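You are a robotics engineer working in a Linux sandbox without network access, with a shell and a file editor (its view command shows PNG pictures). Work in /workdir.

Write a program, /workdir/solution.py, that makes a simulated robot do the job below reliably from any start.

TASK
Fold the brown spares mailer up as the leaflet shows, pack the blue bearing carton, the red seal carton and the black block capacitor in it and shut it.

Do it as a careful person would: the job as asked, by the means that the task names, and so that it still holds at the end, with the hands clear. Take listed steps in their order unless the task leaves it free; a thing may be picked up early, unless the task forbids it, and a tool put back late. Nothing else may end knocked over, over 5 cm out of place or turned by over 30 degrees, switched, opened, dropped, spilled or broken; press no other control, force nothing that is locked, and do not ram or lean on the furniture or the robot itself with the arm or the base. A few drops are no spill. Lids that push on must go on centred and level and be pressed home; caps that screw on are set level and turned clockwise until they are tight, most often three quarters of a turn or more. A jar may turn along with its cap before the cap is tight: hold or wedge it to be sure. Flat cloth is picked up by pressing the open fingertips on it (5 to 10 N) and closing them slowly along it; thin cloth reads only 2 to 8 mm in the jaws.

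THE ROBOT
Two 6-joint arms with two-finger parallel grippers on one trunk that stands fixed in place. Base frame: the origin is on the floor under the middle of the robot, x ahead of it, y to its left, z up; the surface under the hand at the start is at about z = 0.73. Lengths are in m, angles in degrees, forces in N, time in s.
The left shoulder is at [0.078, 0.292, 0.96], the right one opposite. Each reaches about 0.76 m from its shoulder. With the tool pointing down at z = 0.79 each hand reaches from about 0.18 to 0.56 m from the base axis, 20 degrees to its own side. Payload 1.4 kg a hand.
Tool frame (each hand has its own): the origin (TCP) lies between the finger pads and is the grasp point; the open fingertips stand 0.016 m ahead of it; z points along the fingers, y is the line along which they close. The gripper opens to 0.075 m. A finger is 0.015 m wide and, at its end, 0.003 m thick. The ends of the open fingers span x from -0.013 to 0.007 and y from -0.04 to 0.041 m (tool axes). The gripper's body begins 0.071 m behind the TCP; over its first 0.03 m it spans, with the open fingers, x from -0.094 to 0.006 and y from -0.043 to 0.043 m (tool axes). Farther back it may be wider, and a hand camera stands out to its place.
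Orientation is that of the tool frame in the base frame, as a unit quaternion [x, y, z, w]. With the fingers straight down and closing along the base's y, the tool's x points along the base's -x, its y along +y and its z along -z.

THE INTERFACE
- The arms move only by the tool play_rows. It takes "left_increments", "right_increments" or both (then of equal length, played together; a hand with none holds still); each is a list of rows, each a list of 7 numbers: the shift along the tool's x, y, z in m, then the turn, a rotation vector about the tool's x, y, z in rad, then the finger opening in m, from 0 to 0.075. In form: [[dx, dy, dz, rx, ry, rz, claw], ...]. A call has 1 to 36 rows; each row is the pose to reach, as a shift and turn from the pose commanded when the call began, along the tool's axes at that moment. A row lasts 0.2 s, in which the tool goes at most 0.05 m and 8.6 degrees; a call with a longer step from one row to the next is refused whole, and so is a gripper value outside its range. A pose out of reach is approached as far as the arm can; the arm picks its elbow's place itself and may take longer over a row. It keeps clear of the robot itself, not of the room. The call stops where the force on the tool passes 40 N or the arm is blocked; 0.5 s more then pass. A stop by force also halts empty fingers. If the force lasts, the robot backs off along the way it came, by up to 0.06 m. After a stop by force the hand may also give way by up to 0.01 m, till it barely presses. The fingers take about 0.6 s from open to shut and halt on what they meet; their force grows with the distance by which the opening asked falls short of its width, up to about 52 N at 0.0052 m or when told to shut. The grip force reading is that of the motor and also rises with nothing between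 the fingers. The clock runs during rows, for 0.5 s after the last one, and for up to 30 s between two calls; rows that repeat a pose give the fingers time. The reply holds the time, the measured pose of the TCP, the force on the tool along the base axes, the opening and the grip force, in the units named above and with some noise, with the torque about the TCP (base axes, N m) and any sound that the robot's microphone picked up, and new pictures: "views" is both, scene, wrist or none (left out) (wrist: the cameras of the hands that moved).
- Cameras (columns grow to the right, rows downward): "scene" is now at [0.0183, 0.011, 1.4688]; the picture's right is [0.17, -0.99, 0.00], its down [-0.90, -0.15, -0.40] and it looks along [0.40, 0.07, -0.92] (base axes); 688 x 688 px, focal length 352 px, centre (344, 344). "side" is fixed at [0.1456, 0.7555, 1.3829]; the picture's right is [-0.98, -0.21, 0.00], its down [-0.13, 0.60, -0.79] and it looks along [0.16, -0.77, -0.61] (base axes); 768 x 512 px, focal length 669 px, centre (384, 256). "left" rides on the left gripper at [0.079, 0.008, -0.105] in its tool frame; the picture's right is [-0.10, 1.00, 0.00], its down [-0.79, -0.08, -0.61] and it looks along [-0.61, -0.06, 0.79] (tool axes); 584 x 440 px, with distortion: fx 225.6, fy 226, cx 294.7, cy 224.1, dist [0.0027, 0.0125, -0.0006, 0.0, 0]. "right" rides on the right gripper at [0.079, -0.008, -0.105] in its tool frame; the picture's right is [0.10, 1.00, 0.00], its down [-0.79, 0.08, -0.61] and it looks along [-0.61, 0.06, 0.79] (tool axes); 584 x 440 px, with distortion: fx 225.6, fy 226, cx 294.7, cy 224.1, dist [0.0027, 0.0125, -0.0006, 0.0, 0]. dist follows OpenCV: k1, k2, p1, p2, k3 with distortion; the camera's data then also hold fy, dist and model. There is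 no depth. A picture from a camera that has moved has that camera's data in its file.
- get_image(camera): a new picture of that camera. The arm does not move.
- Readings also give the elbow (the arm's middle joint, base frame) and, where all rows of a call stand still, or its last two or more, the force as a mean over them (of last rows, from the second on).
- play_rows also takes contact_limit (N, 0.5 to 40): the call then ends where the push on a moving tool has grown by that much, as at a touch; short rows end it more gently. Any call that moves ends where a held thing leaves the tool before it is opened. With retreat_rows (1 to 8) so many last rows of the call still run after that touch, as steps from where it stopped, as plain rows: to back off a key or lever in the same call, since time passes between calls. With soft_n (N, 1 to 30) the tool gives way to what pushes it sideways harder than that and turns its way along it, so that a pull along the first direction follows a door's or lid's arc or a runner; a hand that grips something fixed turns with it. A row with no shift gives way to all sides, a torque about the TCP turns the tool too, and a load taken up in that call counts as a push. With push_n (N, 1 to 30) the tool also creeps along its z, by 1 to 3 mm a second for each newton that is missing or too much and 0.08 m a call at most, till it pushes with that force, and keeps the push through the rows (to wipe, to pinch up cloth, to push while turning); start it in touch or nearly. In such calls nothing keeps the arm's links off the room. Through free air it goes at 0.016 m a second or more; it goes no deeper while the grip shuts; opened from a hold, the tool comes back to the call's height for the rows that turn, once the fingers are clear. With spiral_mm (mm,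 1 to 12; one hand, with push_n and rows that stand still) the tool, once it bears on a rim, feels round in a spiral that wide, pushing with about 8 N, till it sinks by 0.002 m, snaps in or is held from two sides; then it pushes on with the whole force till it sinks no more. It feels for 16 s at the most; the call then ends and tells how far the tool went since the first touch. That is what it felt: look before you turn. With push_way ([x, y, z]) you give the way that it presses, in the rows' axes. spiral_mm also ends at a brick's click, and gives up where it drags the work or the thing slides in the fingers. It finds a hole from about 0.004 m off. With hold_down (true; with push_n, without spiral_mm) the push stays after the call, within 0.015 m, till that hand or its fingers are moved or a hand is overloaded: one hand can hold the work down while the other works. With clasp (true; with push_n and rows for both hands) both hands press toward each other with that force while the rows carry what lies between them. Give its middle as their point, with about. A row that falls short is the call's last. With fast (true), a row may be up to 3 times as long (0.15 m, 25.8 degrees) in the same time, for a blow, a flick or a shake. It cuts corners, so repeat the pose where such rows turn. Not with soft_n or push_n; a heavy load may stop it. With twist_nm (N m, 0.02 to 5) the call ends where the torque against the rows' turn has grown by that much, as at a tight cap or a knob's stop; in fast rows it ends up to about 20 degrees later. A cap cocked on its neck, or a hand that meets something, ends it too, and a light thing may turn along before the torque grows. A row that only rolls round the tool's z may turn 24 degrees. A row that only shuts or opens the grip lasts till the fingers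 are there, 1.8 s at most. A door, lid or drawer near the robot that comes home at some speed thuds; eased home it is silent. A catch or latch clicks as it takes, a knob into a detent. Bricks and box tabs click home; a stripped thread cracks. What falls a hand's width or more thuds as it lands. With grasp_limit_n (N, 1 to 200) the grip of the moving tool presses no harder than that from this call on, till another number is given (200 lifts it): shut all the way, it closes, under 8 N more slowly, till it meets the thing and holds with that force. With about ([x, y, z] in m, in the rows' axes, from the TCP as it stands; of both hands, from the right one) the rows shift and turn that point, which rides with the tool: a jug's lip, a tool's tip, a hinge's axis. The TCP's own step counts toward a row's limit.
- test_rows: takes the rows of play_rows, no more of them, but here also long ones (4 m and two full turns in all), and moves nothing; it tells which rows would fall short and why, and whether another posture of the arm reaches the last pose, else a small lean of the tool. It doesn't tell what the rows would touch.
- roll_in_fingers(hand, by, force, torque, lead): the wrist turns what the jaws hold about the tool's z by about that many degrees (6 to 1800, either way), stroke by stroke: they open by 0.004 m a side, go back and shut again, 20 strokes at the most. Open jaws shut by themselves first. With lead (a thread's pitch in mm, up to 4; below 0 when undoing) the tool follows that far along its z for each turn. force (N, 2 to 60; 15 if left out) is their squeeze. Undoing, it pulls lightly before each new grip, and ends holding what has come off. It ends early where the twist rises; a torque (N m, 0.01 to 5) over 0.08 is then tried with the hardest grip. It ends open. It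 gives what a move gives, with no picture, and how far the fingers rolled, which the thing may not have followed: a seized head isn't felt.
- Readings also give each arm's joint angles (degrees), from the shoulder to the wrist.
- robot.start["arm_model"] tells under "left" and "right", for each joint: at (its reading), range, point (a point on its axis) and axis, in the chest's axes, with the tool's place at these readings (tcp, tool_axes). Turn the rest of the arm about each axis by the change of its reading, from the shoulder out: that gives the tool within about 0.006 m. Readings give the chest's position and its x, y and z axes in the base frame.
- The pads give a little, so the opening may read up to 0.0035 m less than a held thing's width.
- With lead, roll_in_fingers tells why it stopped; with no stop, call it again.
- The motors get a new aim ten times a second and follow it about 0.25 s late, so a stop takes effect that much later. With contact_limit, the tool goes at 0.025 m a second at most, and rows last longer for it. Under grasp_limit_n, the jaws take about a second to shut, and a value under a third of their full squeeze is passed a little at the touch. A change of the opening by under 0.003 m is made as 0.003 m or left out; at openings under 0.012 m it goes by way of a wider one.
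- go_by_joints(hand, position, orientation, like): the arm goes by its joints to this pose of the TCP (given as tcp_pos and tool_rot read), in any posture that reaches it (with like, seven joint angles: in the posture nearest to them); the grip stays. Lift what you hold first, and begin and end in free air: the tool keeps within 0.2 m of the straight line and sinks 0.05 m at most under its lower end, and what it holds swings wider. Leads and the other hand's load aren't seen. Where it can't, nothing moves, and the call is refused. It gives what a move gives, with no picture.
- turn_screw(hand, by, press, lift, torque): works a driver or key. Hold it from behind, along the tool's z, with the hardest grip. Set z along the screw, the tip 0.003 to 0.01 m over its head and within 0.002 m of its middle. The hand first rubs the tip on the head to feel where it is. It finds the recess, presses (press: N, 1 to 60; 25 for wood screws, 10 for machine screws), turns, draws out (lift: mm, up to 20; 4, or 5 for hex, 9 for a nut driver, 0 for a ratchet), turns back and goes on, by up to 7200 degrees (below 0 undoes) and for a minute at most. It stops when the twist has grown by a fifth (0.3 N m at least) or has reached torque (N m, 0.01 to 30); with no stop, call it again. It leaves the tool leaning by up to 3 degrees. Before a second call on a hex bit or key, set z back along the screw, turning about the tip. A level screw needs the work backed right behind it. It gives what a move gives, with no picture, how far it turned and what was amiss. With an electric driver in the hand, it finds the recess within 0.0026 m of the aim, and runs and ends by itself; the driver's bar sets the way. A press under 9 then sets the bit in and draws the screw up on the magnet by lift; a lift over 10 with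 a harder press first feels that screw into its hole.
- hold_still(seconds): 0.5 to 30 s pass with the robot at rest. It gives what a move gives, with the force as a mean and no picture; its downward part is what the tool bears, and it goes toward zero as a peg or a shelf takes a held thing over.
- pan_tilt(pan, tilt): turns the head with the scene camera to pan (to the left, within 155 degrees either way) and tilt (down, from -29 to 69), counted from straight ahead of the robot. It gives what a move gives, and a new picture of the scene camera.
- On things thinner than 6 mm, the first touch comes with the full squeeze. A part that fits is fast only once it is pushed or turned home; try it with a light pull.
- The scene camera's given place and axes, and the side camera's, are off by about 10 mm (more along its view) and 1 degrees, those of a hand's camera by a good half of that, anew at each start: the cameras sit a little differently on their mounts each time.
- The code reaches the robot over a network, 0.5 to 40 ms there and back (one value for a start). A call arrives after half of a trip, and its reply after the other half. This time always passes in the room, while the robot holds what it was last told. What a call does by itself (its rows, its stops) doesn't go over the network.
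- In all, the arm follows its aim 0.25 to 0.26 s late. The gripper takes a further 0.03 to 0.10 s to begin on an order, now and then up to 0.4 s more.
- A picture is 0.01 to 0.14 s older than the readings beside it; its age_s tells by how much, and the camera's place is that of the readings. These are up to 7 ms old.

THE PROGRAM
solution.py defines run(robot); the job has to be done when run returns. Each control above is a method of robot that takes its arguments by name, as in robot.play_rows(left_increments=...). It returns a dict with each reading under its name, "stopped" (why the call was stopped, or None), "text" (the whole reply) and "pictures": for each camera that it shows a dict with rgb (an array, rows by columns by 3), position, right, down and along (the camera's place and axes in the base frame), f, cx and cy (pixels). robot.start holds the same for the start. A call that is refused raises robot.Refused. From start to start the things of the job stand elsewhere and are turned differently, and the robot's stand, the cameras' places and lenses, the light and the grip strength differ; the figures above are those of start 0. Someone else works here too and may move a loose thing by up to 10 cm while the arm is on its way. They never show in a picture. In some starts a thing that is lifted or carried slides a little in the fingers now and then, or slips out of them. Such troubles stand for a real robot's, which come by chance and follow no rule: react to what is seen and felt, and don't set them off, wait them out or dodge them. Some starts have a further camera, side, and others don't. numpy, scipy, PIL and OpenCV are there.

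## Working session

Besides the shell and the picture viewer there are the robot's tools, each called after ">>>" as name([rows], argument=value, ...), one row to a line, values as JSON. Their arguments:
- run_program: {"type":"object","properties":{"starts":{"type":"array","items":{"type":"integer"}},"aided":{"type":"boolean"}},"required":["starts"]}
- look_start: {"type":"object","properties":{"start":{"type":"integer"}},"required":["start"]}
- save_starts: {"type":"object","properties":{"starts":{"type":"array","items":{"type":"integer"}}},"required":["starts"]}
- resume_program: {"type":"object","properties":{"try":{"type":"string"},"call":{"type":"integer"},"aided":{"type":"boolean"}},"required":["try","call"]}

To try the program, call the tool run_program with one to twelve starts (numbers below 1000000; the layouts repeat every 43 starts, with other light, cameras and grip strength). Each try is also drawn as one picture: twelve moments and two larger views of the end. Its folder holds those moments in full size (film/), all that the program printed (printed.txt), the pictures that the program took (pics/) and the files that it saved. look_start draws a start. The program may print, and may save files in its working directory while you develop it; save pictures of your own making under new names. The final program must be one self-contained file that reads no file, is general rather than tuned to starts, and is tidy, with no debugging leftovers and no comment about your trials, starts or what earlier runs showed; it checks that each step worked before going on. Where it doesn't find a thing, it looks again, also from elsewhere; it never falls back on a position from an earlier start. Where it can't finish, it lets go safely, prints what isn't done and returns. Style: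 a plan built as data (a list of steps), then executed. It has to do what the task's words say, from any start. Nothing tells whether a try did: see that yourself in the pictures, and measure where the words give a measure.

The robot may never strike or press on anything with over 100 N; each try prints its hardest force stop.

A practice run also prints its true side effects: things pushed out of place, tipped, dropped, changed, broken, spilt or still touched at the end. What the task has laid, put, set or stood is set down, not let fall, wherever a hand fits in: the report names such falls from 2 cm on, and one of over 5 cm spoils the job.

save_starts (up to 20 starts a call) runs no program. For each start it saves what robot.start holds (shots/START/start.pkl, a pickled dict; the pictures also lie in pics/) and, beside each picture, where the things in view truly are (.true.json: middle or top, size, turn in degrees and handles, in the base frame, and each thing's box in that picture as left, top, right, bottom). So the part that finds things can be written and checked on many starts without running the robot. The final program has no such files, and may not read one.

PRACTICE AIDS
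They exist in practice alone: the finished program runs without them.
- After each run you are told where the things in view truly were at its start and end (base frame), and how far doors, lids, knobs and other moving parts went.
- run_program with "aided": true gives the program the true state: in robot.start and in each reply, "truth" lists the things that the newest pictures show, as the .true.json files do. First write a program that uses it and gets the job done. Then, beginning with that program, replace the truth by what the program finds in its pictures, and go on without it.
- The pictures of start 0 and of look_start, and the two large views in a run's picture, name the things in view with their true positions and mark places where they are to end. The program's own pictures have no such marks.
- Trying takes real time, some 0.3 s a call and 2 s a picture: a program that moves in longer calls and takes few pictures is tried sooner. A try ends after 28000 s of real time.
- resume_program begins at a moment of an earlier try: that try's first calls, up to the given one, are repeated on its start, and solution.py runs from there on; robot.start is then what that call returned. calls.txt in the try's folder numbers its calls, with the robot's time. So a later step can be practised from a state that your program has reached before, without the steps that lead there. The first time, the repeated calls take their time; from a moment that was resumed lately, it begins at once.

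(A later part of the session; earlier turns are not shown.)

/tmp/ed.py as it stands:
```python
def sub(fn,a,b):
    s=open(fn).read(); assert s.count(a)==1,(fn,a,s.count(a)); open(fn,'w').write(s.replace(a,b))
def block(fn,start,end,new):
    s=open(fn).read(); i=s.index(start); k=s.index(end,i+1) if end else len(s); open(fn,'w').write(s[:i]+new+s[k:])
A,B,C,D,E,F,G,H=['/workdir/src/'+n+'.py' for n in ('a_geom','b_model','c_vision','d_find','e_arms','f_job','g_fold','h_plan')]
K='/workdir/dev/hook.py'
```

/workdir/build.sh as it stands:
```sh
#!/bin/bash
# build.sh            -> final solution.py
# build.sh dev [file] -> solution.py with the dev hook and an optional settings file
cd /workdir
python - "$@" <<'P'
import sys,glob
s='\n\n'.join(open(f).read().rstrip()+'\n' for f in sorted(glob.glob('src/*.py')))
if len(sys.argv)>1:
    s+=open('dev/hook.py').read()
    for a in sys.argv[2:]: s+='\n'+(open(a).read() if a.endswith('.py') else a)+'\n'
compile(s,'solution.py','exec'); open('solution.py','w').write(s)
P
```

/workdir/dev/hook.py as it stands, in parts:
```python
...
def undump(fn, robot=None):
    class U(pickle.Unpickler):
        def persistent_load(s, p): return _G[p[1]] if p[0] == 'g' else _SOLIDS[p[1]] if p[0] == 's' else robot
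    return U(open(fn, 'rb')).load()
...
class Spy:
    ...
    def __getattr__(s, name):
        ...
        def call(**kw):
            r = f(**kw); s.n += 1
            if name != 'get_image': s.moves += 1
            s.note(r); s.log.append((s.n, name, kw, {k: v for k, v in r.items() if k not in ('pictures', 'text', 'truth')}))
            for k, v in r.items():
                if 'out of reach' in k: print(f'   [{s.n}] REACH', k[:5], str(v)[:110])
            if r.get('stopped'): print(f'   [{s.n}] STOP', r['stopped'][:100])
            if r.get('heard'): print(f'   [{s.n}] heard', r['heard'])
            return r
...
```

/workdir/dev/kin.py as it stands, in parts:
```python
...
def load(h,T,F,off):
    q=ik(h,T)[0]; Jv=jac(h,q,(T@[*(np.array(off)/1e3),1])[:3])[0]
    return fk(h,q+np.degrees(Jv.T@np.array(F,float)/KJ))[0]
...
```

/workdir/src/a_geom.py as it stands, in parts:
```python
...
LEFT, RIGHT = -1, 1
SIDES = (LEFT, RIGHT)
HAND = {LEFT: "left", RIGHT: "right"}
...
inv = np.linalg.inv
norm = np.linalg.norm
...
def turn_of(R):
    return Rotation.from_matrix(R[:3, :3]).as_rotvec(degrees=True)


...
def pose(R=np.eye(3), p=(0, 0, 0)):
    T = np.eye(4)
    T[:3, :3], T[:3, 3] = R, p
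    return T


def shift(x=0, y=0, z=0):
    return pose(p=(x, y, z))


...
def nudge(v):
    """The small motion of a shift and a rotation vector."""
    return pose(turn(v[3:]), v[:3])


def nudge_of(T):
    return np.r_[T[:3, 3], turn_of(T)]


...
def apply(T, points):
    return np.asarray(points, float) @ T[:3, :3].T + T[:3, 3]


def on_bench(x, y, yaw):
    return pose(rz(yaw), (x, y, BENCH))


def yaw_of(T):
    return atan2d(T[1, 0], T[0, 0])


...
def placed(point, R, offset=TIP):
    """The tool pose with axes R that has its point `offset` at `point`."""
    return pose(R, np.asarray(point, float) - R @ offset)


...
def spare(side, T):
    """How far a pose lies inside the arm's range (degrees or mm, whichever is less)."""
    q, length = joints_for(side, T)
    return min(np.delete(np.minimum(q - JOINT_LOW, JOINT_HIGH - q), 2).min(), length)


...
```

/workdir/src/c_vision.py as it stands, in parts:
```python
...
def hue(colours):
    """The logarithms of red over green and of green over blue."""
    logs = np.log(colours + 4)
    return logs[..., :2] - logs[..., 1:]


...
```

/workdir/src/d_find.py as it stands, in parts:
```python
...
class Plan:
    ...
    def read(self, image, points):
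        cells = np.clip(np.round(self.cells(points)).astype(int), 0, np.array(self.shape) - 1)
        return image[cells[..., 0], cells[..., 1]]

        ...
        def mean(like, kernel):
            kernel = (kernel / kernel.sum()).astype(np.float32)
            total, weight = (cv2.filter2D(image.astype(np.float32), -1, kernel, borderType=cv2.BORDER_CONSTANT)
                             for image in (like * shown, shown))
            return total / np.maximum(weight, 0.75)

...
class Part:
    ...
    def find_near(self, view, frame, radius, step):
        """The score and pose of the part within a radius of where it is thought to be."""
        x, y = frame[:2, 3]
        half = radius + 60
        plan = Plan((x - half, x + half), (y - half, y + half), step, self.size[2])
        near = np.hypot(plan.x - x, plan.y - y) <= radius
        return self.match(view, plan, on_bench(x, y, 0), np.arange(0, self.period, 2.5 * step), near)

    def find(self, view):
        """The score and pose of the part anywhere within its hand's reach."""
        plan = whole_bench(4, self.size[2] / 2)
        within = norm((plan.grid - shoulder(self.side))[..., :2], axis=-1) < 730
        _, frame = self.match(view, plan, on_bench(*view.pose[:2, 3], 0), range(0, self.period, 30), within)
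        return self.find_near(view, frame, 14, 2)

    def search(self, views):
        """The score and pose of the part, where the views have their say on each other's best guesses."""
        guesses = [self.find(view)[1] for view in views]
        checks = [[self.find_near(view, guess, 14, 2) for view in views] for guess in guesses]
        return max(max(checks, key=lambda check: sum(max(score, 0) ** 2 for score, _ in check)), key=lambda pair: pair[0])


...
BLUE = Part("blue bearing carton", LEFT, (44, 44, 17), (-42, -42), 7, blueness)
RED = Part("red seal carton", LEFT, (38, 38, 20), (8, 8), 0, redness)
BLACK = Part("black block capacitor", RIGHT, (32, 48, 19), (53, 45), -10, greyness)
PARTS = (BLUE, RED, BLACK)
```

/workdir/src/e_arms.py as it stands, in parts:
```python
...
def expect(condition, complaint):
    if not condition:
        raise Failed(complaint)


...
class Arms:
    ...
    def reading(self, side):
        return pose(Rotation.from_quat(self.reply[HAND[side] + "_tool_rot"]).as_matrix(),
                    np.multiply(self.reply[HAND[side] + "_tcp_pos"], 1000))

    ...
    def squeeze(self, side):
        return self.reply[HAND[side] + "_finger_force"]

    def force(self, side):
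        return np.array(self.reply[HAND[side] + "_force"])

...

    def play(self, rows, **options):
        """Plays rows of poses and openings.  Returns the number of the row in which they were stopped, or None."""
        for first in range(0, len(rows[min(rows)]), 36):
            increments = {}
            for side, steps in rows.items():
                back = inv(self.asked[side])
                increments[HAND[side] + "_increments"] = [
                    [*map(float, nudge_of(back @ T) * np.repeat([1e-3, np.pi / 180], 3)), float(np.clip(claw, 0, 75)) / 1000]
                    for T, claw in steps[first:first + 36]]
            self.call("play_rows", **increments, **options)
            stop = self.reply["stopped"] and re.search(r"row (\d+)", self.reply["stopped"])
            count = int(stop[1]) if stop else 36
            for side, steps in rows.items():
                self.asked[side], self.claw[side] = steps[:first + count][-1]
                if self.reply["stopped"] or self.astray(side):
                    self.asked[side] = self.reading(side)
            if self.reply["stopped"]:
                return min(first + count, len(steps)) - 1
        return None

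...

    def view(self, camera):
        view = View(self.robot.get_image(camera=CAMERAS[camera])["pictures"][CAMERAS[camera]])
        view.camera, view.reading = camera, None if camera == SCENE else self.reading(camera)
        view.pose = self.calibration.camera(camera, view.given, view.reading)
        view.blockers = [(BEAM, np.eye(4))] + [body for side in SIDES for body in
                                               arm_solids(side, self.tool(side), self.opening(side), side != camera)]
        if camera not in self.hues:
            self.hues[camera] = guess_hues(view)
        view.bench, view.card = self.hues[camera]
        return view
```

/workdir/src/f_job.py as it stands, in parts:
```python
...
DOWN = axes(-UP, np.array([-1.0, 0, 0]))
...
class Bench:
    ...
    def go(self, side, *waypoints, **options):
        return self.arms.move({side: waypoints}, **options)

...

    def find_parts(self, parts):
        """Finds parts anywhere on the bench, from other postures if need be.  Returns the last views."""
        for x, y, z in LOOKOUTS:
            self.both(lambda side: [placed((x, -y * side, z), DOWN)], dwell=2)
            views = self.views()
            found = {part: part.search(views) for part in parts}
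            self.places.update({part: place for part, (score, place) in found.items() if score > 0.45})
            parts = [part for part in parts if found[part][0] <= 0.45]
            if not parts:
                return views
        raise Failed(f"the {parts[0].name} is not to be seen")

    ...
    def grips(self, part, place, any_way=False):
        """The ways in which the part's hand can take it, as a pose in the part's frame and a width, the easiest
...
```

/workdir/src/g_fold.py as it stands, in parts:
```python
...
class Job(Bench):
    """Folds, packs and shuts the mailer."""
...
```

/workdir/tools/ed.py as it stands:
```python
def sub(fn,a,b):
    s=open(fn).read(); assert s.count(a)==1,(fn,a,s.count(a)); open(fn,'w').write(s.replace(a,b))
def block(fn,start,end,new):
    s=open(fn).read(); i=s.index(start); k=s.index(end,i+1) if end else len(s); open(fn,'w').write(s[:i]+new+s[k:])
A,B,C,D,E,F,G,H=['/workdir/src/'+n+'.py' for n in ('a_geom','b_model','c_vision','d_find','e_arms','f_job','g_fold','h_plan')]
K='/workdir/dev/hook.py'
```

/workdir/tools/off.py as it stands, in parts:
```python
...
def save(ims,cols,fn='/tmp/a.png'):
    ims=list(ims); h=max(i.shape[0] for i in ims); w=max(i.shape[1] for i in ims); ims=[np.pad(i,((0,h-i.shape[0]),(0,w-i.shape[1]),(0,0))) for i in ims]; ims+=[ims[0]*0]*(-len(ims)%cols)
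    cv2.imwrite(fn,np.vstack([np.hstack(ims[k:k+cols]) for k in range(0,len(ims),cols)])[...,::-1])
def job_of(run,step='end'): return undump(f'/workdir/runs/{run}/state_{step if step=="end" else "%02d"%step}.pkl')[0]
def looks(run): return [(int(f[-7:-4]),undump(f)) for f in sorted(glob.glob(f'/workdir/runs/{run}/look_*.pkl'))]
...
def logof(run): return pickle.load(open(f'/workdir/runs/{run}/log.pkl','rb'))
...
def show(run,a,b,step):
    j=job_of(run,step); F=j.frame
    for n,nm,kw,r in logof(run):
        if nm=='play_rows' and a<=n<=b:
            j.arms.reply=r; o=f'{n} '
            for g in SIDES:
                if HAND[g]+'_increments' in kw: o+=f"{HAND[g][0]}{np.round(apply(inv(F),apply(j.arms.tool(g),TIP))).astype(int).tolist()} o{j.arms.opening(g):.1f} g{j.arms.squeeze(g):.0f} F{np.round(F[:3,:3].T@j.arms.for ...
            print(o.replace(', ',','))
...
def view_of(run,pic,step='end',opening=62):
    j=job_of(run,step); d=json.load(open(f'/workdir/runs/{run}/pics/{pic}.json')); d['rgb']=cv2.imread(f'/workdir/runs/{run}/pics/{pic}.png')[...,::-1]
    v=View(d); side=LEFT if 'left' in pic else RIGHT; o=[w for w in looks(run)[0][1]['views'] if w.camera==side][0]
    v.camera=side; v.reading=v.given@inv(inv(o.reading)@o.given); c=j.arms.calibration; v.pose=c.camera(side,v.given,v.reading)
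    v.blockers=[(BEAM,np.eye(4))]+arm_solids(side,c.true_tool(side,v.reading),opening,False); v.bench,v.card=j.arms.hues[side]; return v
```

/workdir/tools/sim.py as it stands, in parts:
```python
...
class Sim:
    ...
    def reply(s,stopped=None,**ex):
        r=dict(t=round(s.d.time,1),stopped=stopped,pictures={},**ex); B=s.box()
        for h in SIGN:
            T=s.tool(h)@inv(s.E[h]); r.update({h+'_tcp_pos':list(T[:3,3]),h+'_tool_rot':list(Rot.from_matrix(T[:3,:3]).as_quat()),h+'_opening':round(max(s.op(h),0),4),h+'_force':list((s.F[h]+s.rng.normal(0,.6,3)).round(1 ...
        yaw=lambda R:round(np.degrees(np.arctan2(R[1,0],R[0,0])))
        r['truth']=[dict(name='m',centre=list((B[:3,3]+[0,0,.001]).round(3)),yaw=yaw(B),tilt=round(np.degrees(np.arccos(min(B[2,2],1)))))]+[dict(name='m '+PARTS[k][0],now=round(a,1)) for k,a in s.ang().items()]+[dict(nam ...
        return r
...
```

View /tmp/a.png

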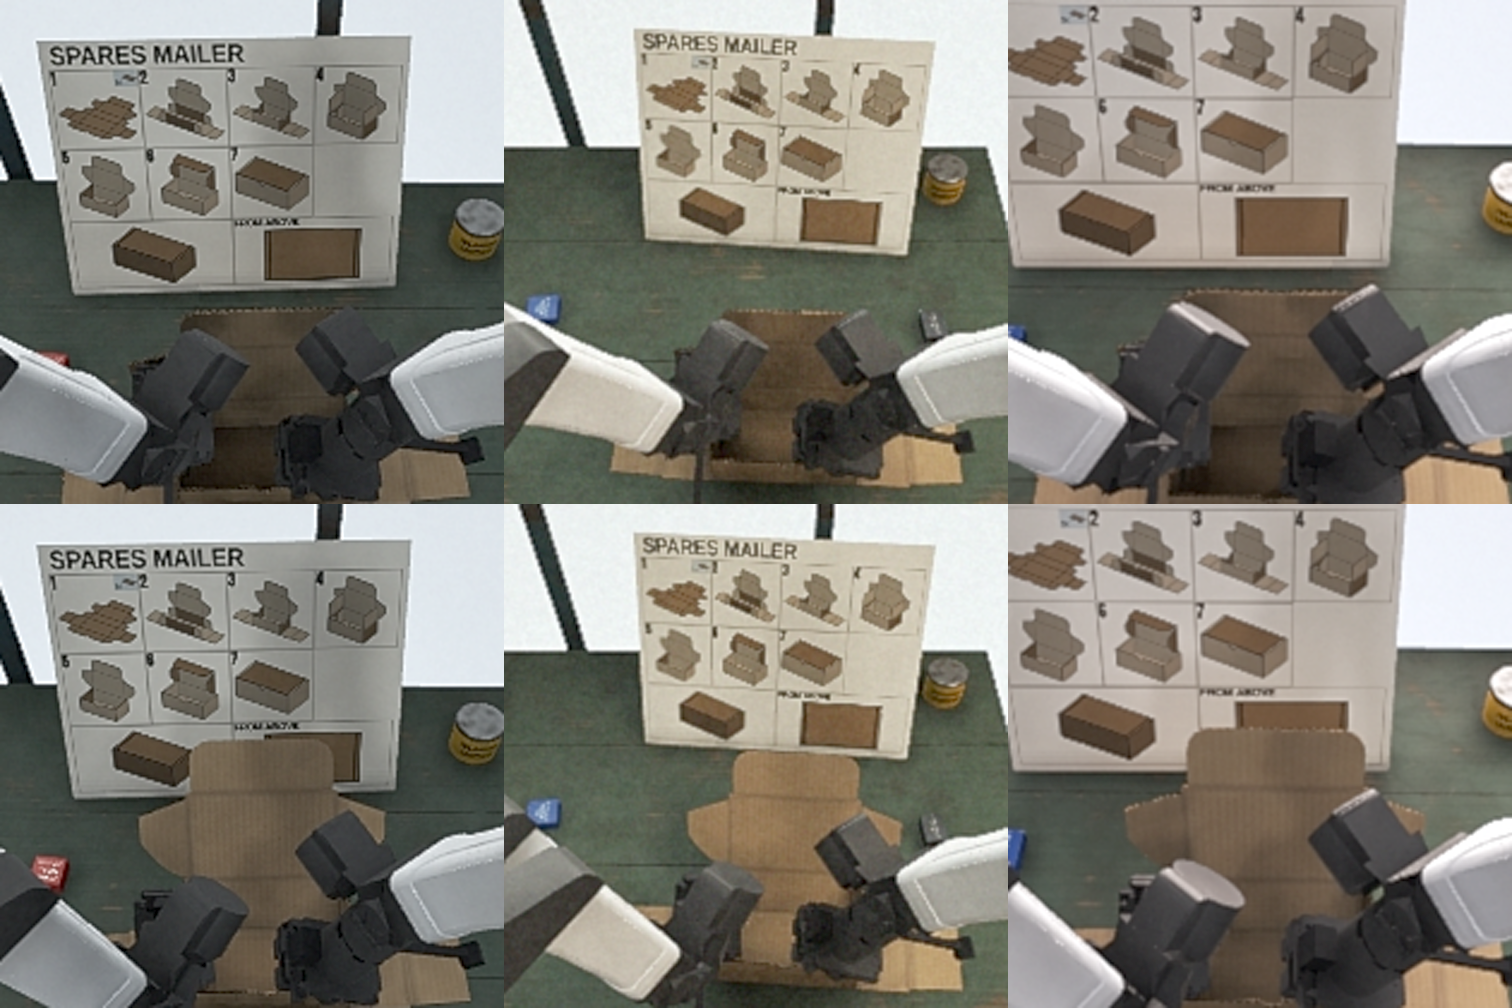

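```bash
cd /workdir; cat > /tmp/a.py <<'E'
exec(open('/workdir/tools/off.py').read())
import os
def rd(r,g): return pose(Rotation.from_quat(r[HAND[g]+'_tool_rot']).as_matrix(),np.multiply(r[HAND[g]+'_tcp_pos'],1000))
for run in ('092_start35','092_start64','092_start2'):
  print(run)
  for st in range(7,29):
    try: j,n=undump(f'/workdir/runs/{run}/state_{st:02d}.pkl')
    except Exception: break
    o=''
    for g in SIDES:
        if g not in j.holds: D=j.arms.reading(g)@inv(j.arms.asked[g]); o+=f" {HAND[g][0]} {np.round((j.arms.reading(g)-j.arms.asked[g])[:3,3]).astype(int).tolist()} {np.round(turn_of(D),1).tolist()}"
    if st in (7,9,13,15,16,17,18,19,20,22,28): print('  ',st,n,o)
for n,nm,kw,r in logof('092_start35'):
    if r.get('stopped') and n>100: print(n,[k for k in kw],r['stopped'])
ims=[]
for run,n,cam in (('092_start35',295,'left'),('092_start82',329,'left'),('092_start58',59,'right')):
    c=[f for f in sorted(glob.glob(f'/workdir/runs/{run}/pics/*_{cam}.json')) if 'true' not in f]
    r=[r for k,nm,kw,r in logof(run) if k==n-1][0]; p=apply(rd(r,LEFT if cam=='left' else RIGHT),(79,8 if cam=='left' else -8,-105))/1e3
    best=min(c,key=lambda f: norm(np.array(json.load(open(f))['position'])-p)); print(best)
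    ims.append(cv2.imread(best[:-4]+'png')[...,::-1])
L=[l for k,l in looks('092_start58') if k<40][-1]
ims+= [L['views'][0].raw[130:570,50:634], L['views'][2].raw]
save(ims,3)
E
python /tmp/a.py
```

```text
092_start35
   7 99  l [-1, -1, 2] [-0.2, 0.7, -0.3] r [-2, 2, 2] [0.2, -0.2, -0.3]
   9 150  r [0, 2, 1] [0.0, -0.3, -0.1]
   13 190  l [0, -1, 2] [-0.0, 0.3, -0.2]
   15 204  l [-2, 1, -2] [0.4, 0.3, 0.0]
   16 228  r [0, 0, 0] [0.1, -0.2, 0.2]
   17 254  l [-2, -1, 0] [-1.4, -2.8, 0.8]
   18 287  r [0, 0, 0] [-0.5, 0.1, -0.2]
   19 290  l [-3, -2, 0] [-1.2, -2.7, 0.7] r [0, 0, 0] [-0.5, 0.0, -0.2]
092_start64
   7 98  l [-2, 0, 0] [-0.3, -0.1, 0.5] r [1, 1, -1] [-0.1, 0.3, 0.0]
   9 148  r [0, 0, 1] [-0.1, -0.2, 0.0]
   13 188  l [1, 0, 1] [-0.4, -0.1, -0.2]
   15 202  l [2, 1, 0] [0.0, 0.1, 0.2]
   16 225  r [-1, -1, -1] [-0.3, -0.0, 0.0]
   17 258  l [1, -1, 0] [-0.1, -0.2, 0.1]
   18 300  r [1, 0, 2] [0.1, -1.9, -0.5]
   19 303  l [1, -1, -1] [0.3, -0.1, 0.2] r [1, 0, 2] [0.2, -2.0, -0.5]
   20 317  l [0, 2, -2] [0.1, -0.2, 0.2] r [1, 0, 2] [0.1, -2.0, -0.5]
   22 367  l [0, 2, -1] [0.1, -0.2, 0.2] r [-1, -1, -3] [0.7, -0.6, 0.0]
   28 425  l [0, 1, 0] [-0.1, -0.2, 0.0] r [-1, 1, -3] [1.0, -0.6, 0.5]
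092_start2
   7 165  l [0, -2, 2] [0.6, 0.8, 0.1] r [3, 3, -11] [1.4, -0.8, -0.3]
   9 220  r [2, 2, -9] [1.4, -1.0, -0.1]
   13 260  l [-1, -2, 2] [0.7, 0.7, -0.0]
   15 273  l [0, 0, -3] [1.2, 0.6, 0.1]
   16 298  r [1, 3, -9] [1.4, -1.0, 0.2]
   17 335  l [1, -2, 4] [0.8, 0.9, 0.2]
   18 376  r [1, 2, -10] [1.1, -1.1, -0.5]
   19 379  l [-1, 2, 1] [0.9, 0.7, 0.3] r [1, 2, -10] [1.1, -1.1, -0.5]
   20 393  l [0, 0, -1] [-0.0, -0.4, -0.0] r [1, 2, -10] [1.1, -1.1, -0.5]
   22 422  l [4, -1, -1] [-0.1, -0.1, 0.4] r [-2, 2, -1] [-0.0, 0.1, -0.1]
   28 477  l [5, -3, 1] [-0.4, -0.0, 0.1] r [-1, 1, 1] [0.5, 0.0, 0.3]
238 ['right_increments'] stopped in row 3 (right hand): the held thing left the tool; the commanded pose is now the measured one
/workdir/runs/092_start35/pics/324_left.json
/workdir/runs/092_start82/pics/360_left.json
/workdir/runs/092_start58/pics/071_right.json
```

View /tmp/a.png

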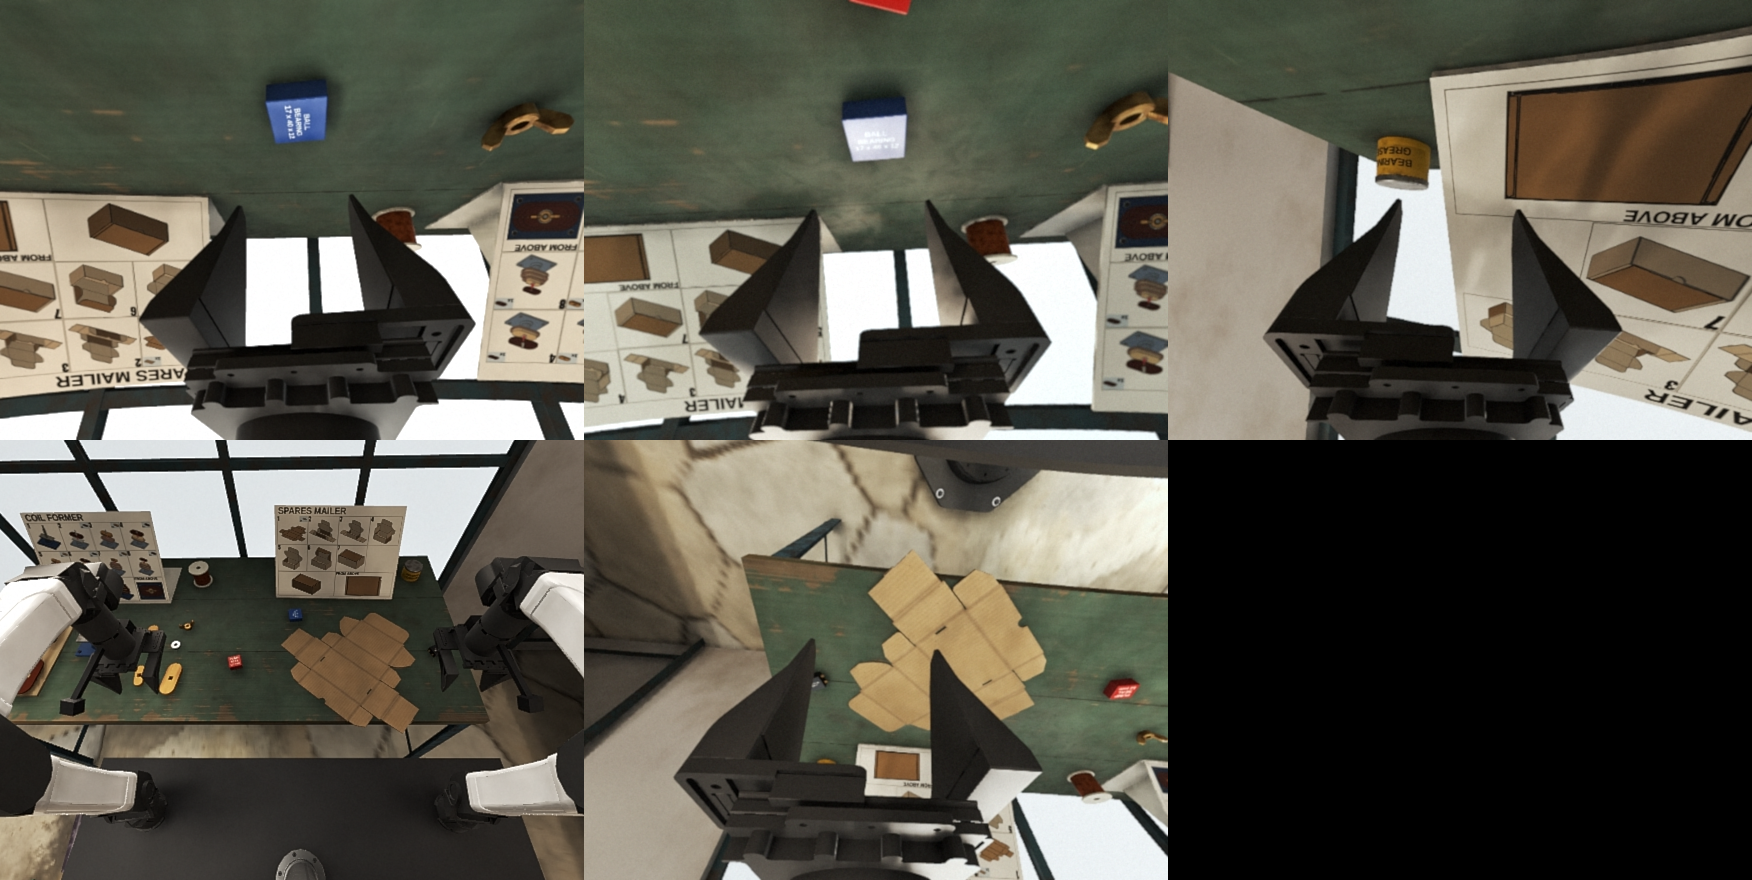

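```bash
cd /workdir; cat > /tmp/a.py <<'E'
exec(open('/workdir/tools/off.py').read())
def rd(r,g): return pose(Rotation.from_quat(r[HAND[g]+'_tool_rot']).as_matrix(),np.multiply(r[HAND[g]+'_tcp_pos'],1000))
keys=set()
for run in sorted(glob.glob('/workdir/runs/08[58]*')+glob.glob('/workdir/runs/092*')+glob.glob('/workdir/runs/079*')):
    run=run.split('/')[-1]
    try: L=[x for x in logof(run) if x[1]=='play_rows']
    except Exception: continue
    asked=None; ev=[]; prev=None
    for n,nm,kw,r in L:
        keys|=set(r)
        if asked is None: asked={g:rd(r,g) for g in SIDES}; prev=r; continue
        if r['stopped']:
            asked={g:rd(r,g) for g in SIDES}; ev.append(dict(n=n,r=r,kw=kw,prev=prev,at=dict(asked),res={g:[] for g in SIDES}))
        else:
            for g in SIDES:
                inc=kw.get(HAND[g]+'_increments')
                if inc:
                    asked[g]=asked[g]@nudge(np.array(inc[-1][:6])*np.repeat([1e3,180/np.pi],3))
                    if ev and norm(r[HAND[g]+'_force'])<3.5 and rd(r,g)[2,3]>800 and r[HAND[g]+'_finger_force']<3: ev[-1]['res'][g].append(rd(r,g)@inv(asked[g]))
        prev=r
    for e in ev:
        s=e['r']['stopped']; kind='F' if 'passed' in s else 'L' if 'left the' in s else 'c'
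        if kind=='c' and run[:3]!='092': continue
        o=''
        for g in SIDES:
            R=e['res'][g]
            if len(R)>=4:
                p=e['at'][g][:3,3]; d=np.median([apply(D,p)-p for D in R],0); w=np.median([turn_of(D) for D in R],0)
                o+=f" | {HAND[g][0]}{'*' if HAND[g]+'_increments' in e['kw'] else ' '} d{np.round(d).astype(int).tolist()} w{norm(w):.1f} F{np.round(e['prev'][HAND[g]+'_force']).astype(int).tolist()}>{np.round(e['r'][HAND[g]+'_force']).astype(int).tolist()}"
        if o: print(run[:3],run[9:],e['n'],kind,s[s.index('(')+1],o.replace(', ',','))
print(keys)
E
python /tmp/a.py
```

```text
079 12 150 L r  | r* d[-4,-2,-2] w1.1 F[2,0,10]>[0,0,2]
079 12 284 L l  | l* d[0,1,0] w0.1 F[-1,-2,-2]>[1,-2,0] | r  d[-2,-1,-2] w0.5 F[-2,-2,16]>[0,0,0]
085 0 167 L r  | l  d[0,1,-1] w0.3 F[1,0,-1]>[0,0,0] | r* d[-1,0,0] w0.3 F[-3,-1,4]>[0,0,2]
085 12 126 L r  | l  d[0,0,0] w0.1 F[-1,0,0]>[0,-1,-1] | r* d[-4,-1,-1] w0.9 F[-1,-1,7]>[-1,0,0]
085 12 262 L l  | l* d[0,1,0] w0.2 F[0,-1,-1]>[1,1,0] | r  d[-2,-2,-1] w0.4 F[-3,-2,16]>[0,0,2]
085 29 107 L r  | l  d[-1,0,0] w0.1 F[0,-1,-1]>[-1,1,0] | r* d[-2,0,0] w0.2 F[-2,-1,2]>[-2,0,3]
088 18 168 L r  | l  d[-1,0,0] w0.2 F[2,-1,0]>[0,0,0] | r* d[-3,0,-2] w0.6 F[0,0,3]>[-1,0,0]
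088 2 63 L r  | r* d[-1,0,-1] w0.2 F[-2,0,-1]>[-1,0,1]
088 2 296 L r  | r* d[-1,-1,-1] w0.4 F[-2,1,7]>[-1,0,2]
088 2 408 L r  | l  d[0,2,-1] w2.0 F[-1,0,9]>[-1,1,2]
088 2 487 L l  | l* d[0,0,0] w0.2 F[0,1,0]>[-1,0,-1]
088 2 601 L l  | l* d[0,0,0] w0.1 F[0,-1,1]>[-1,0,1] | r  d[1,0,0] w0.2 F[0,-1,0]>[-1,0,0]
088 20 151 L r  | l  d[0,0,0] w0.3 F[1,0,-1]>[0,1,0] | r* d[0,-1,0] w0.3 F[-1,0,6]>[0,-1,3]
088 35 232 L r  | l  d[0,0,0] w0.1 F[0,0,1]>[0,-1,0] | r* d[-1,0,0] w0.2 F[-1,0,6]>[-1,0,3]
088 8 135 F r  | l  d[2,0,-3] w0.9 F[0,0,16]>[-2,0,2] | r* d[-3,-4,-5] w1.5 F[-3,-1,7]>[-6,-5,20]
092 2 82 F r  | l* d[-3,3,-4] w1.1 F[3,-1,8]>[-2,0,1] | r* d[5,6,-3] w1.6 F[-10,-14,26]>[-2,-1,4]
092 2 420 c r  | l  d[1,1,1] w0.3 F[0,1,0]>[0,0,0] | r* d[-1,1,1] w0.3 F[-1,-2,0]>[0,-1,0]
092 35 43 c l  | l* d[-2,-1,-1] w0.5 F[-1,-1,0]>[0,-1,1] | r  d[0,1,0] w0.1 F[-1,0,0]>[1,-1,0]
092 35 238 L r  | l  d[-1,-1,-2] w0.4 F[-1,1,8]>[0,0,0] | r* d[0,-2,0] w0.5 F[0,1,0]>[0,1,1]
092 58 63 c r  | r* d[-1,1,0] w0.3 F[0,0,-1]>[-3,0,1]
092 58 78 c r  | r* d[0,1,0] w0.3 F[0,-1,0]>[1,0,0]
092 58 94 c r  | l  d[0,0,0] w0.1 F[0,0,0]>[0,-1,0] | r* d[-4,-2,-4] w0.7 F[2,-1,-1]>[0,0,1]
092 64 137 L r  | l  d[0,-1,0] w0.2 F[-1,-1,0]>[0,0,0] | r* d[0,-1,-2] w0.3 F[-3,0,7]>[-1,-1,2]
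092 64 326 L l  | l* d[0,0,0] w0.1 F[0,-1,0]>[0,0,0]
092 64 365 c r  | l  d[0,0,1] w0.1 F[0,0,0]>[0,0,0] | r* d[0,3,2] w1.1 F[-1,-1,0]>[1,-1,-1]
092 8 62 c l  | l* d[-2,0,1] w0.9 F[-1,0,0]>[1,-1,0] | r  d[-1,0,0] w0.1 F[1,0,0]>[0,0,0]
092 82 45 c l  | l* d[-2,2,-2] w0.5 F[0,1,0]>[1,0,1] | r  d[0,0,0] w0.1 F[-1,0,1]>[-1,0,0]
092 82 289 L l  | l* d[1,1,0] w0.2 F[2,-2,-1]>[1,1,0] | r  d[-1,-2,-1] w0.4 F[-1,-2,12]>[-1,0,3]
{"left joints allow a turn about the tool's z of", 'right_opening', 'stops so far', 'stopped in row 3 (right hand)', 'right_elbow', 'stopped in row 2 (right hand)', 'right hand out of reach, approached as far as the arm can', 'heard', 'right_torque', 'chest position', 'stopped in row 13 (left hand)', 'stopped in row 7 (right hand)', 't', "right joints allow a turn about the tool's z of", 'head pan, tilt', 'left_force', 'right_finger_force', 'stopped in row 1 (right hand)', 'stopped in row 6 (left hand)', 'left hand out of reach, approached as far as the arm can', 'stopped in row 3 (left hand)', 'left_torque', 'left_joint angles', 'right_tcp_pos', 'stopped in row 9 (right hand)', 'right_joint angles', 'stopped in row 2 (left hand)', 'stopped in row 1 (left hand)', 'stopped in row 6 (right hand)', 'left_opening', 'stopped in row 7 (left hand)', 'left_tcp_pos', 'right_tool_rot', 'left_mean force', 'chest axes', 'right_force', 'stopped', 'stopped in row 8 (left hand)', 'stopped in row 4 (right hand)', 'left_tool_rot', 'left_elbow', 'right_mean force', 'left_finger_force'}
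```

```bash
cd /workdir; cat > /tmp/x.py <<'E'
def run(robot):
    spy=Spy(robot); job=Job(spy); a=job.arms; g=RIGHT
    def residual(tag):
        R=[]; 
        for p in ((300,-300,900),(380,-250,850),(330,-330,880),(260,-280,860),(350,-300,910),(300,-300,860)):
            job.go(g,placed(p,DOWN),dwell=1); R.append(nudge_of(inv(a.asked[g])@a.reading(g)))
        print(tag,np.round(np.mean(R,0),1),np.round(np.std(R,0),1))
    def sync(T):
        t=a.reply['t']; P=a.reading(g)
        a.call('go_by_joints',hand='right',position=(T[:3,3]/1e3).tolist(),orientation=Rotation.from_matrix(T[:3,:3]).as_quat().tolist(),like=a.reply['right_joint angles'])
        print('sync dt',round(a.reply['t']-t,2),'moved',np.round(nudge_of(inv(P)@a.reading(g)),1),'miss',np.round(nudge_of(inv(T)@a.reading(g)),1),a.force(g),a.reply['stopped'], [k for k in a.reply if k not in base]); a.asked[g]=T
    residual('fresh'); base=set(a.reply)
    print(robot.test_rows(right_increments=[[0,0,-0.01,0,0,0,0.05]]))
    print(robot.test_rows(right_increments=[[-0.9,0,-0.01,0,0,0,0.05]]))
    sync(a.asked[g]); residual('after null sync')
    sync(shift(5,5,5)@a.asked[g]); residual('after small sync')
    for do in (0,1):
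        job.go(g,placed((300,-380,790),DOWN)); job.go(g,placed((310,-370,690),DOWN),speed=30,may_stop=True); print(a.force(g), a.reply['stopped'])
        if do: sync(a.reading(g))
        job.go(g,placed((300,-380,790),DOWN)); residual(f'after stop sync={do}')
E
./build.sh dev /tmp/x.py
```

```text
(no output)
```

>>> run_program(starts=[0], aided=true)

```text
start 0: the program ran to its end; ended at 61 s after 41 calls; force stops 2, the hardest at 52 N; side effects: none; picture: runs/093_start0/film.png
truly, at the start (base frame, m): brown spares mailer middle [0.31, 0.027, 0.731], turned -28.0 degrees; blue bearing carton middle [0.213, 0.225, 0.738], turned -56.0 degrees; brown spares mailer inside top [0.312, 0.031, 0.733], turned -28.0 degrees; red seal carton middle [0.424, 0.333, 0.74], turned 143.0 degrees; black block capacitor middle [0.219, -0.125, 0.739], turned -113.0 degrees; brown spares mailer front wall middle [0.271, -0.045, 0.731], turned to 0.0 degrees (shut 90.0, open 0.0); brown spares mailer left front ear middle [0.173, 0.009, 0.731], turned to -0.0 degrees (shut 90.0, open 0.0); brown spares mailer right front ear middle [0.37, -0.098, 0.731], turned to -0.0 degrees (shut 90.0, open 0.0); brown spares mailer left outer wall middle [0.2, 0.087, 0.731], turned to -0.0 degrees (shut 90.0, open 0.0); brown spares mailer back wall middle [0.35, 0.1, 0.731], turned to -0.0 degrees (shut 90.0, open 0.0); brown spares mailer right outer wall middle [0.42, -0.032, 0.731], turned to -0.0 degrees (shut 90.0, open 0.0); brown spares mailer left wall top middle [0.17, 0.104, 0.731], turned to -0.0 degrees (shut 90.0, open 0.0); brown spares mailer left back ear middle [0.25, 0.153, 0.731], turned to 0.0 degrees (shut 90.0, open 0.0); brown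 spares mailer right wall top middle [0.451, -0.049, 0.731], turned to -0.0 degrees (shut 90.0, open 0.0); brown spares mailer right back ear middle [0.448, 0.045, 0.731], turned to 0.0 degrees (shut 90.0, open 0.0); brown spares mailer left inner wall middle [0.14, 0.12, 0.731], turned to -0.0 degrees (shut 90.0, open 0.0)
truly, at the end (base frame, m): brown spares mailer middle [0.31, 0.027, 0.731], turned -28.0 degrees; blue bearing carton middle [0.213, 0.225, 0.738], turned -56.0 degrees; brown spares mailer inside top [0.312, 0.031, 0.733], turned -28.0 degrees; red seal carton middle [0.424, 0.333, 0.74], turned 143.0 degrees; black block capacitor middle [0.219, -0.125, 0.739], turned -113.0 degrees; brown spares mailer right front ear middle [0.37, -0.098, 0.731], turned to -0.0 degrees (shut 90.0, open 0.0); brown spares mailer left back ear middle [0.25, 0.153, 0.731], turned to 0.0 degrees (shut 90.0, open 0.0); brown spares mailer left lid wing middle [0.296, 0.222, 0.731], turned to 0.0 degrees (shut 90.0, open 0.0); brown spares mailer front wall middle [0.271, -0.045, 0.731], turned to 0.0 degrees (shut 90.0, open 0.0); brown spares mailer back wall middle [0.35, 0.1, 0.731], turned to -0.0 degrees (shut 90.0, open 0.0); brown spares mailer lid middle [0.389, 0.172, 0.731], turned to -0.0 degrees (shut 90.0, open 0.0); brown spares mailer left outer wall middle [0.2, 0.087, 0.731], turned to -0.0 degrees (shut 90.0, open 0.0); brown spares mailer left wall top middle [0.17, 0.104, 0.731], turned to -0.0 degrees (shut 90.0, open 0.0); brown spares mailer left inner wall middle [0.14, 0.12, 0.731], turned to -0.0 degrees (shut 90.0, open 0.0); brown spares mailer right wall top middle [0.451, -0.049, 0.731], turned to -0.0 degrees (shut 90.0, open 0.0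); brown spares mailer tuck flap middle [0.426, 0.24, 0.731], turned to -0.0 degrees (shut 90.0, open 0.0)
truly, parts that move: brown spares mailer front wall turns from 90 (shut) to 0 (open) degrees: 0 at the start, 0 to 0 on the way, 0 at the end; brown spares mailer left front ear turns from 90 (shut) to 0 (open) degrees: -0 at the start, -0 to -0 on the way, -0 at the end; brown spares mailer right front ear turns from 90 (shut) to 0 (open) degrees: -0 at the start, -0 to -0 on the way, -0 at the end; brown spares mailer left outer wall turns from 90 (shut) to 0 (open) degrees: -0 at the start, -0 to -0 on the way, -0 at the end; brown spares mailer back wall turns from 90 (shut) to 0 (open) degrees: -0 at the start, -0 to -0 on the way, -0 at the end; brown spares mailer right outer wall turns from 90 (shut) to 0 (open) degrees: -0 at the start, -0 to -0 on the way, -0 at the end; brown spares mailer left wall top turns from 90 (shut) to 0 (open) degrees: -0 at the start, -0 to -0 on the way, -0 at the end; brown spares mailer left back ear turns from 90 (shut) to 0 (open) degrees: 0 at the start, 0 to 0 on the way, 0 at the end
0.0]}, {'name': 'brown spares mailer lid', 'centre': [0.389, 0.172, 0.731], 'moves': 'turns', 'axis': [0.88, -0.48, 0.0], 'pivot': [0.365, 0.128, 0.731], 'now': -0.0, 'shut_open': [90.0, 0.0]}, {'name': 'brown spares mailer left outer wall', 'centre': [0.2, 0.087, 0.731], 'moves': 'turns', 'axis': [0.48, 0.88, 0.0], 'pivot': [0.228, 0.072, 0.731], 'now': -0.0, 'shut_open': [90.0, 0.0]}, {'name': 'brown spares mailer left wall top', 'centre': [0.17, 0.104, 0.731], 'moves': 'turns', 'axis': [0.48, 0.88, 0.0], 'pivot': [0.173, 0.102, 0.731], 'now': -0.0, 'shut_open': [90.0, 0.0]}, {'name': 'brown spares mailer left inner wall', 'centre': [0.14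, 0.12, 0.731], 'handles': [[0.119, 0.131, 0.731]], 'moves': 'turns', 'axis': [0.48, 0.88, 0.0], 'pivot': [0.167, 0.105, 0.731], 'now': -0.0, 'shut_open': [90.0, 0.0]}, {'name': 'brown spares mailer tuck flap', 'centre': [0.426, 0.24, 0.731], 'handles': [[0.435, 0.258, 0.731]], 'moves': 'turns', 'axis': [0.88, -0.48, 0.0], 'pivot': [0.412, 0.216, 0.731], 'now': -0.0, 'shut_open': [90.0, 0.0]}, {'name': 'brown spares mailer right wall top', 'centre': [0.451, -0.049, 0.731], 'moves': 'turns', 'axis': [-0.48, -0.88, 0.0], 'pivot': [0.448, -0.047, 0.731], 'now': -0.0, 'shut_open': [90.0, 0.0]}], 'pictures': {}}
sync dt 0.8 moved [-0.6  0.3  0.5 -0.  -0.1 -0.1] miss [ 0.4 -0.6 -0.7  0.3 -0.1 -0. ] [-0.8 -0.8  1.2] None []
after null sync [ 0.4 -0.7 -1.3  0.3  0.   0.1] [1.  1.  1.  0.  0.1 0.1]
sync dt 0.8 moved [-6.7  5.9 -1.4 -0.  -0.1 -0.2] miss [-0.3 -1.   0.5  0.3 -0.1 -0. ] [-0.2 -0.4 -0.3] None []
after small sync [ 1.  -0.3  1.8  0.3  0.   0. ] [1.6 0.9 0.9 0.  0.1 0.1]
   [22] STOP stopped in row 15 (right hand): the force on the tool passed its limit at 52 N (the readings are fro
[ 1.2 -1.6  4.4] stopped in row 15 (right hand): the force on the tool passed its limit at 52 N (the readings are from after the stop); the commanded pose is now the measured one
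after stop sync=0 [ 1.2 -0.7 -1.1 -0.2  0.8 -0. ] [1.3 1.5 1.7 0.1 0.2 0.2]
   [31] STOP stopped in row 16 (right hand): the force on the tool passed its limit at 52 N (the readings are fro
[ 1.8 -1.3  5.1] stopped in row 16 (right hand): the force on the tool passed its limit at 52 N (the readings are from after the stop); the commanded pose is now the measured one
sync dt 0.8 moved [ 0.  -0.5 -0.4 -0.  -0.   0.1] miss [ 0.  -0.5 -0.4 -0.  -0.   0.1] [-0.4 -0.3  1.6] None ['stops so far']
after stop sync=1 [ 0.6 -1.2  1.9 -0.  -0.  -0.1] [1.6 1.1 1.1 0.1 0.2 0.1]
```

```bash
cd /workdir; cut -c1-330 runs/093_start0/printed.txt | head -4
```

```text
fresh [ 0.3 -1.1 -0.7  0.4 -0.   0.1] [1.  1.3 0.8 0.1 0.1 0.1]
{'stopped': None, 'text': 'every row is in reach', 'every row is in reach': '', 'truth': [{'name': 'brown spares mailer', 'centre': [0.31, 0.027, 0.731], 'size': [0.186, 0.103, 0.003], 'yaw': -28.0, 'tilt': 0, 'foot_top_z': [0.73, 0.733]}, {'name': 'blue bearing carton', 'centre': [0.213, 0.225, 0.738], 'size': [0.044, 0.044, 0.
{'stopped': None, 'text': 'right hand would fall short: row 1 (row 1: joint 4 at its end (1 is at the shoulder); short by 0.678 m and 0.0 degrees; no clear posture reaches the last pose from here)', 'right hand would fall short': 'row 1 (row 1: joint 4 at its end (1 is at the shoulder); short by 0.678 m and 0.0 degrees; no clear
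sync dt 0.8 moved [-0.6  0.3  0.5 -0.  -0.1 -0.1] miss [ 0.4 -0.6 -0.7  0.3 -0.1 -0. ] [-0.8 -0.8  1.2] None []
```

```bash
cd /workdir; cat > /tmp/e.py <<'E'
exec(open('/workdir/tools/ed.py').read())
block(E,'''    def play(self, rows, **options):''','''    def view(self, camera):''','''    def anchor(self, side, T):
        """Tells the robot anew which pose a hand is asked to hold; rows count from there."""
        try:
            self.call("go_by_joints", hand=HAND[side], position=(T[:3, 3] / 1000).tolist(),
                      orientation=Rotation.from_matrix(T[:3, :3]).as_quat().tolist(), like=self.reply[HAND[side] + "_joint angles"])
        except Failed:
            T = self.reading(side)
        self.asked[side] = self.reading(side) if self.reply["stopped"] else T

    def play(self, rows, **options):
        """Plays rows of poses and openings.  Returns the number of the row in which they were stopped and why, or None."""
        for first in range(0, len(rows[min(rows)]), 36):
            increments = {}
            for side, steps in rows.items():
                back = inv(self.asked[side])
                increments[HAND[side] + "_increments"] = [
                    [*map(float, nudge_of(back @ T) * np.repeat([1e-3, np.pi / 180], 3)), float(np.clip(claw, 0, 75)) / 1000]
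                    for T, claw in steps[first:first + 36]]
            self.call("play_rows", **increments, **options)
            why = self.reply["stopped"]
            row = re.search(r"row (\\d+)", why or "")
            count = min(first + (int(row[1]) if row else 36), len(steps))
            for side, steps in rows.items():
                self.asked[side], self.claw[side] = steps[count - 1]
            if why:
                for side in sorted(SIDES, key=lambda side: side not in rows):
                    self.anchor(side, self.reading(side) if side in rows else self.asked[side])
                return count - 1, why
            for side in [side for side in rows if any(key.startswith(HAND[side]) and "out of reach" in key for key in self.reply)]:
                pushing = norm(self.force(side)) > 6 and spare(side, self.asked[side]) > 3
                self.anchor(side, self.asked[side] if pushing else self.reading(side))
        return None

    def move(self, paths, speed=150, spin=35, dwell=0, may_stop=False, laden=False, **options):
        """Plays the waypoints of one hand or both, and returns whether they were played to the end.  Card that snaps
        away from the fingers stops the robot as a lost load would; only a laden hand takes that for one."""
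        for _ in range(4):
            rows, numbers = self.rows(paths, speed, spin)
            stop = self.play({side: steps + steps[-1:] * dwell for side, steps in rows.items()}, **options)
            if stop is None:
                return True
            row, why = stop
            if laden or "left the tool" not in why:
                break
            number = numbers[min(row, len(numbers) - 1)]
            paths = {side: path[min(number, len(path) - 1):] for side, path in paths.items()}
        expect(may_stop, why)
        return False

''')
sub(K,"""            if r.get('stopped'): print(f'   [{s.n}] STOP', r['stopped'][:100])""","""            if r.get('stopped') and 'as much as' not in r['stopped']: print(f'   [{s.n}] STOP', r['stopped'][11:72])""")
sub(K,"""            r = f(**kw); s.n += 1
""","""            try: r = f(**kw)
            except s.Refused as e: print(f'   [{s.n}] REFUSED', name, str(e)[:150]); raise
            s.n += 1
""")
E
python /tmp/e.py; sed -n '/^class Plan/,/^def whole_bench/p' src/d_find.py | sed -n '/def best/,$p'; cat > /tmp/a.py <<'E'
exec(open('/workdir/tools/off.py').read())
j=job_of('092_start8')
print('red takeable',len(list(j.grips(RED,j.places[RED],True)))); b=j.places.pop(BLUE); print('without blue',[(round(np.degrees(np.arccos(-g[2,2])))) for g,w in j.grips(RED,j.places[RED],True)])
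j=job_of('092_start82'); v=view_of('092_start82','360_left',opening=68); 
print('near',[ (round(s,2),np.round(T[:2,3]),yaw_of(T)) for s,T in (BLUE.find_near(v,j.places[BLUE],130,4),BLUE.find_near(v,j.places[BLUE],12,1))], v.bench, hue(v.rgb[128,280])-v.bench, hue(v.rgb[108,290])-v.bench, v.rgb[128,280], v.rgb[60,280])
j=job_of('092_start58'); v=view_of('092_start58','071_right',opening=72); s,T=BLACK.find_near(v,BLACK.find_near(v,j.places[BLACK],130,4)[1],8,1); print('false near',s,T[:2,3])
L=[l for k,l in looks('092_start58') if k<40][-1]
t=time.time(); print([(round(s,2),np.round(T[:2,3])) for s,T in (BLACK.find(v) for v in L['views'])], time.time()-t); print([round(BLACK.find_near(v,on_bench(518,-442,0),14,2)[0],2) for v in L['views']], time.time()-t)
# survey scores in all runs
for run in sorted(glob.glob('/workdir/runs/092*')+glob.glob('/workdir/runs/088*')+glob.glob('/workdir/runs/085*')):
    run=run.split('/')[-1]; L=[l for k,l in looks(run) if l['caller']=='find_parts'][0]
    print(run,[round(p.search(L['views'])[0],2) for p in PARTS])
E
python /tmp/a.py
```

```text
    def best(self, thing, ground, shown, shape_at, yaws, ring, allowed=True):
        """The score and pose of the best match of a shape that may be turned by any of the yaws."""
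        found = []
        for yaw in yaws:
            scores = np.where(allowed, self.match(thing, ground, shown, shape_at(yaw), ring), -1)
            found.append((scores.max(), on_bench(self.x.flat[scores.argmax()], self.y.flat[scores.argmax()], yaw)))
        return max(found, key=lambda pair: pair[0])


def whole_bench(step, height=0.0):
red takeable 0
without blue [52, 45, 52]
near [(0.25, array([608., 204.]), 0.0), (0.28, array([609., 204.]), 2.499999999999963)] [-0.1  0.3] [ 0.1 -0.3] [-0.3 -0.7] [227.5 229.  239.6] [74.6 83.7 66.8]
false near 0.52989924 [ 751. -314.]
[(0.19, array([762., -98.])), (0.47, array([264.,  -4.])), (0.54, array([ 748., -316.]))] 1.0999367237091064
[-0.22, -1.0, -0.39] 1.7936315536499023
085_start0 [0.88, 0.81, 0.76]
085_start12 [0.89, 0.78, 0.73]
085_start29 [0.8, 0.7, 0.72]
088_start18 [0.77, 0.56, 0.75]
088_start2 [0.79, 0.79, 0.73]
088_start20 [0.9, 0.84, 0.72]
088_start35 [0.77, 0.64, 0.52]
088_start8 [0.76, 0.62, 0.78]
092_start2 [0.81, 0.79, 0.73]
092_start35 [0.77, 0.65, 0.54]
092_start58 [0.7, 0.75, 0.56]
092_start64 [0.82, 0.82, 0.8]
092_start8 [0.76, 0.62, 0.75]
092_start82 [0.72, 0.55, 0.8]
```

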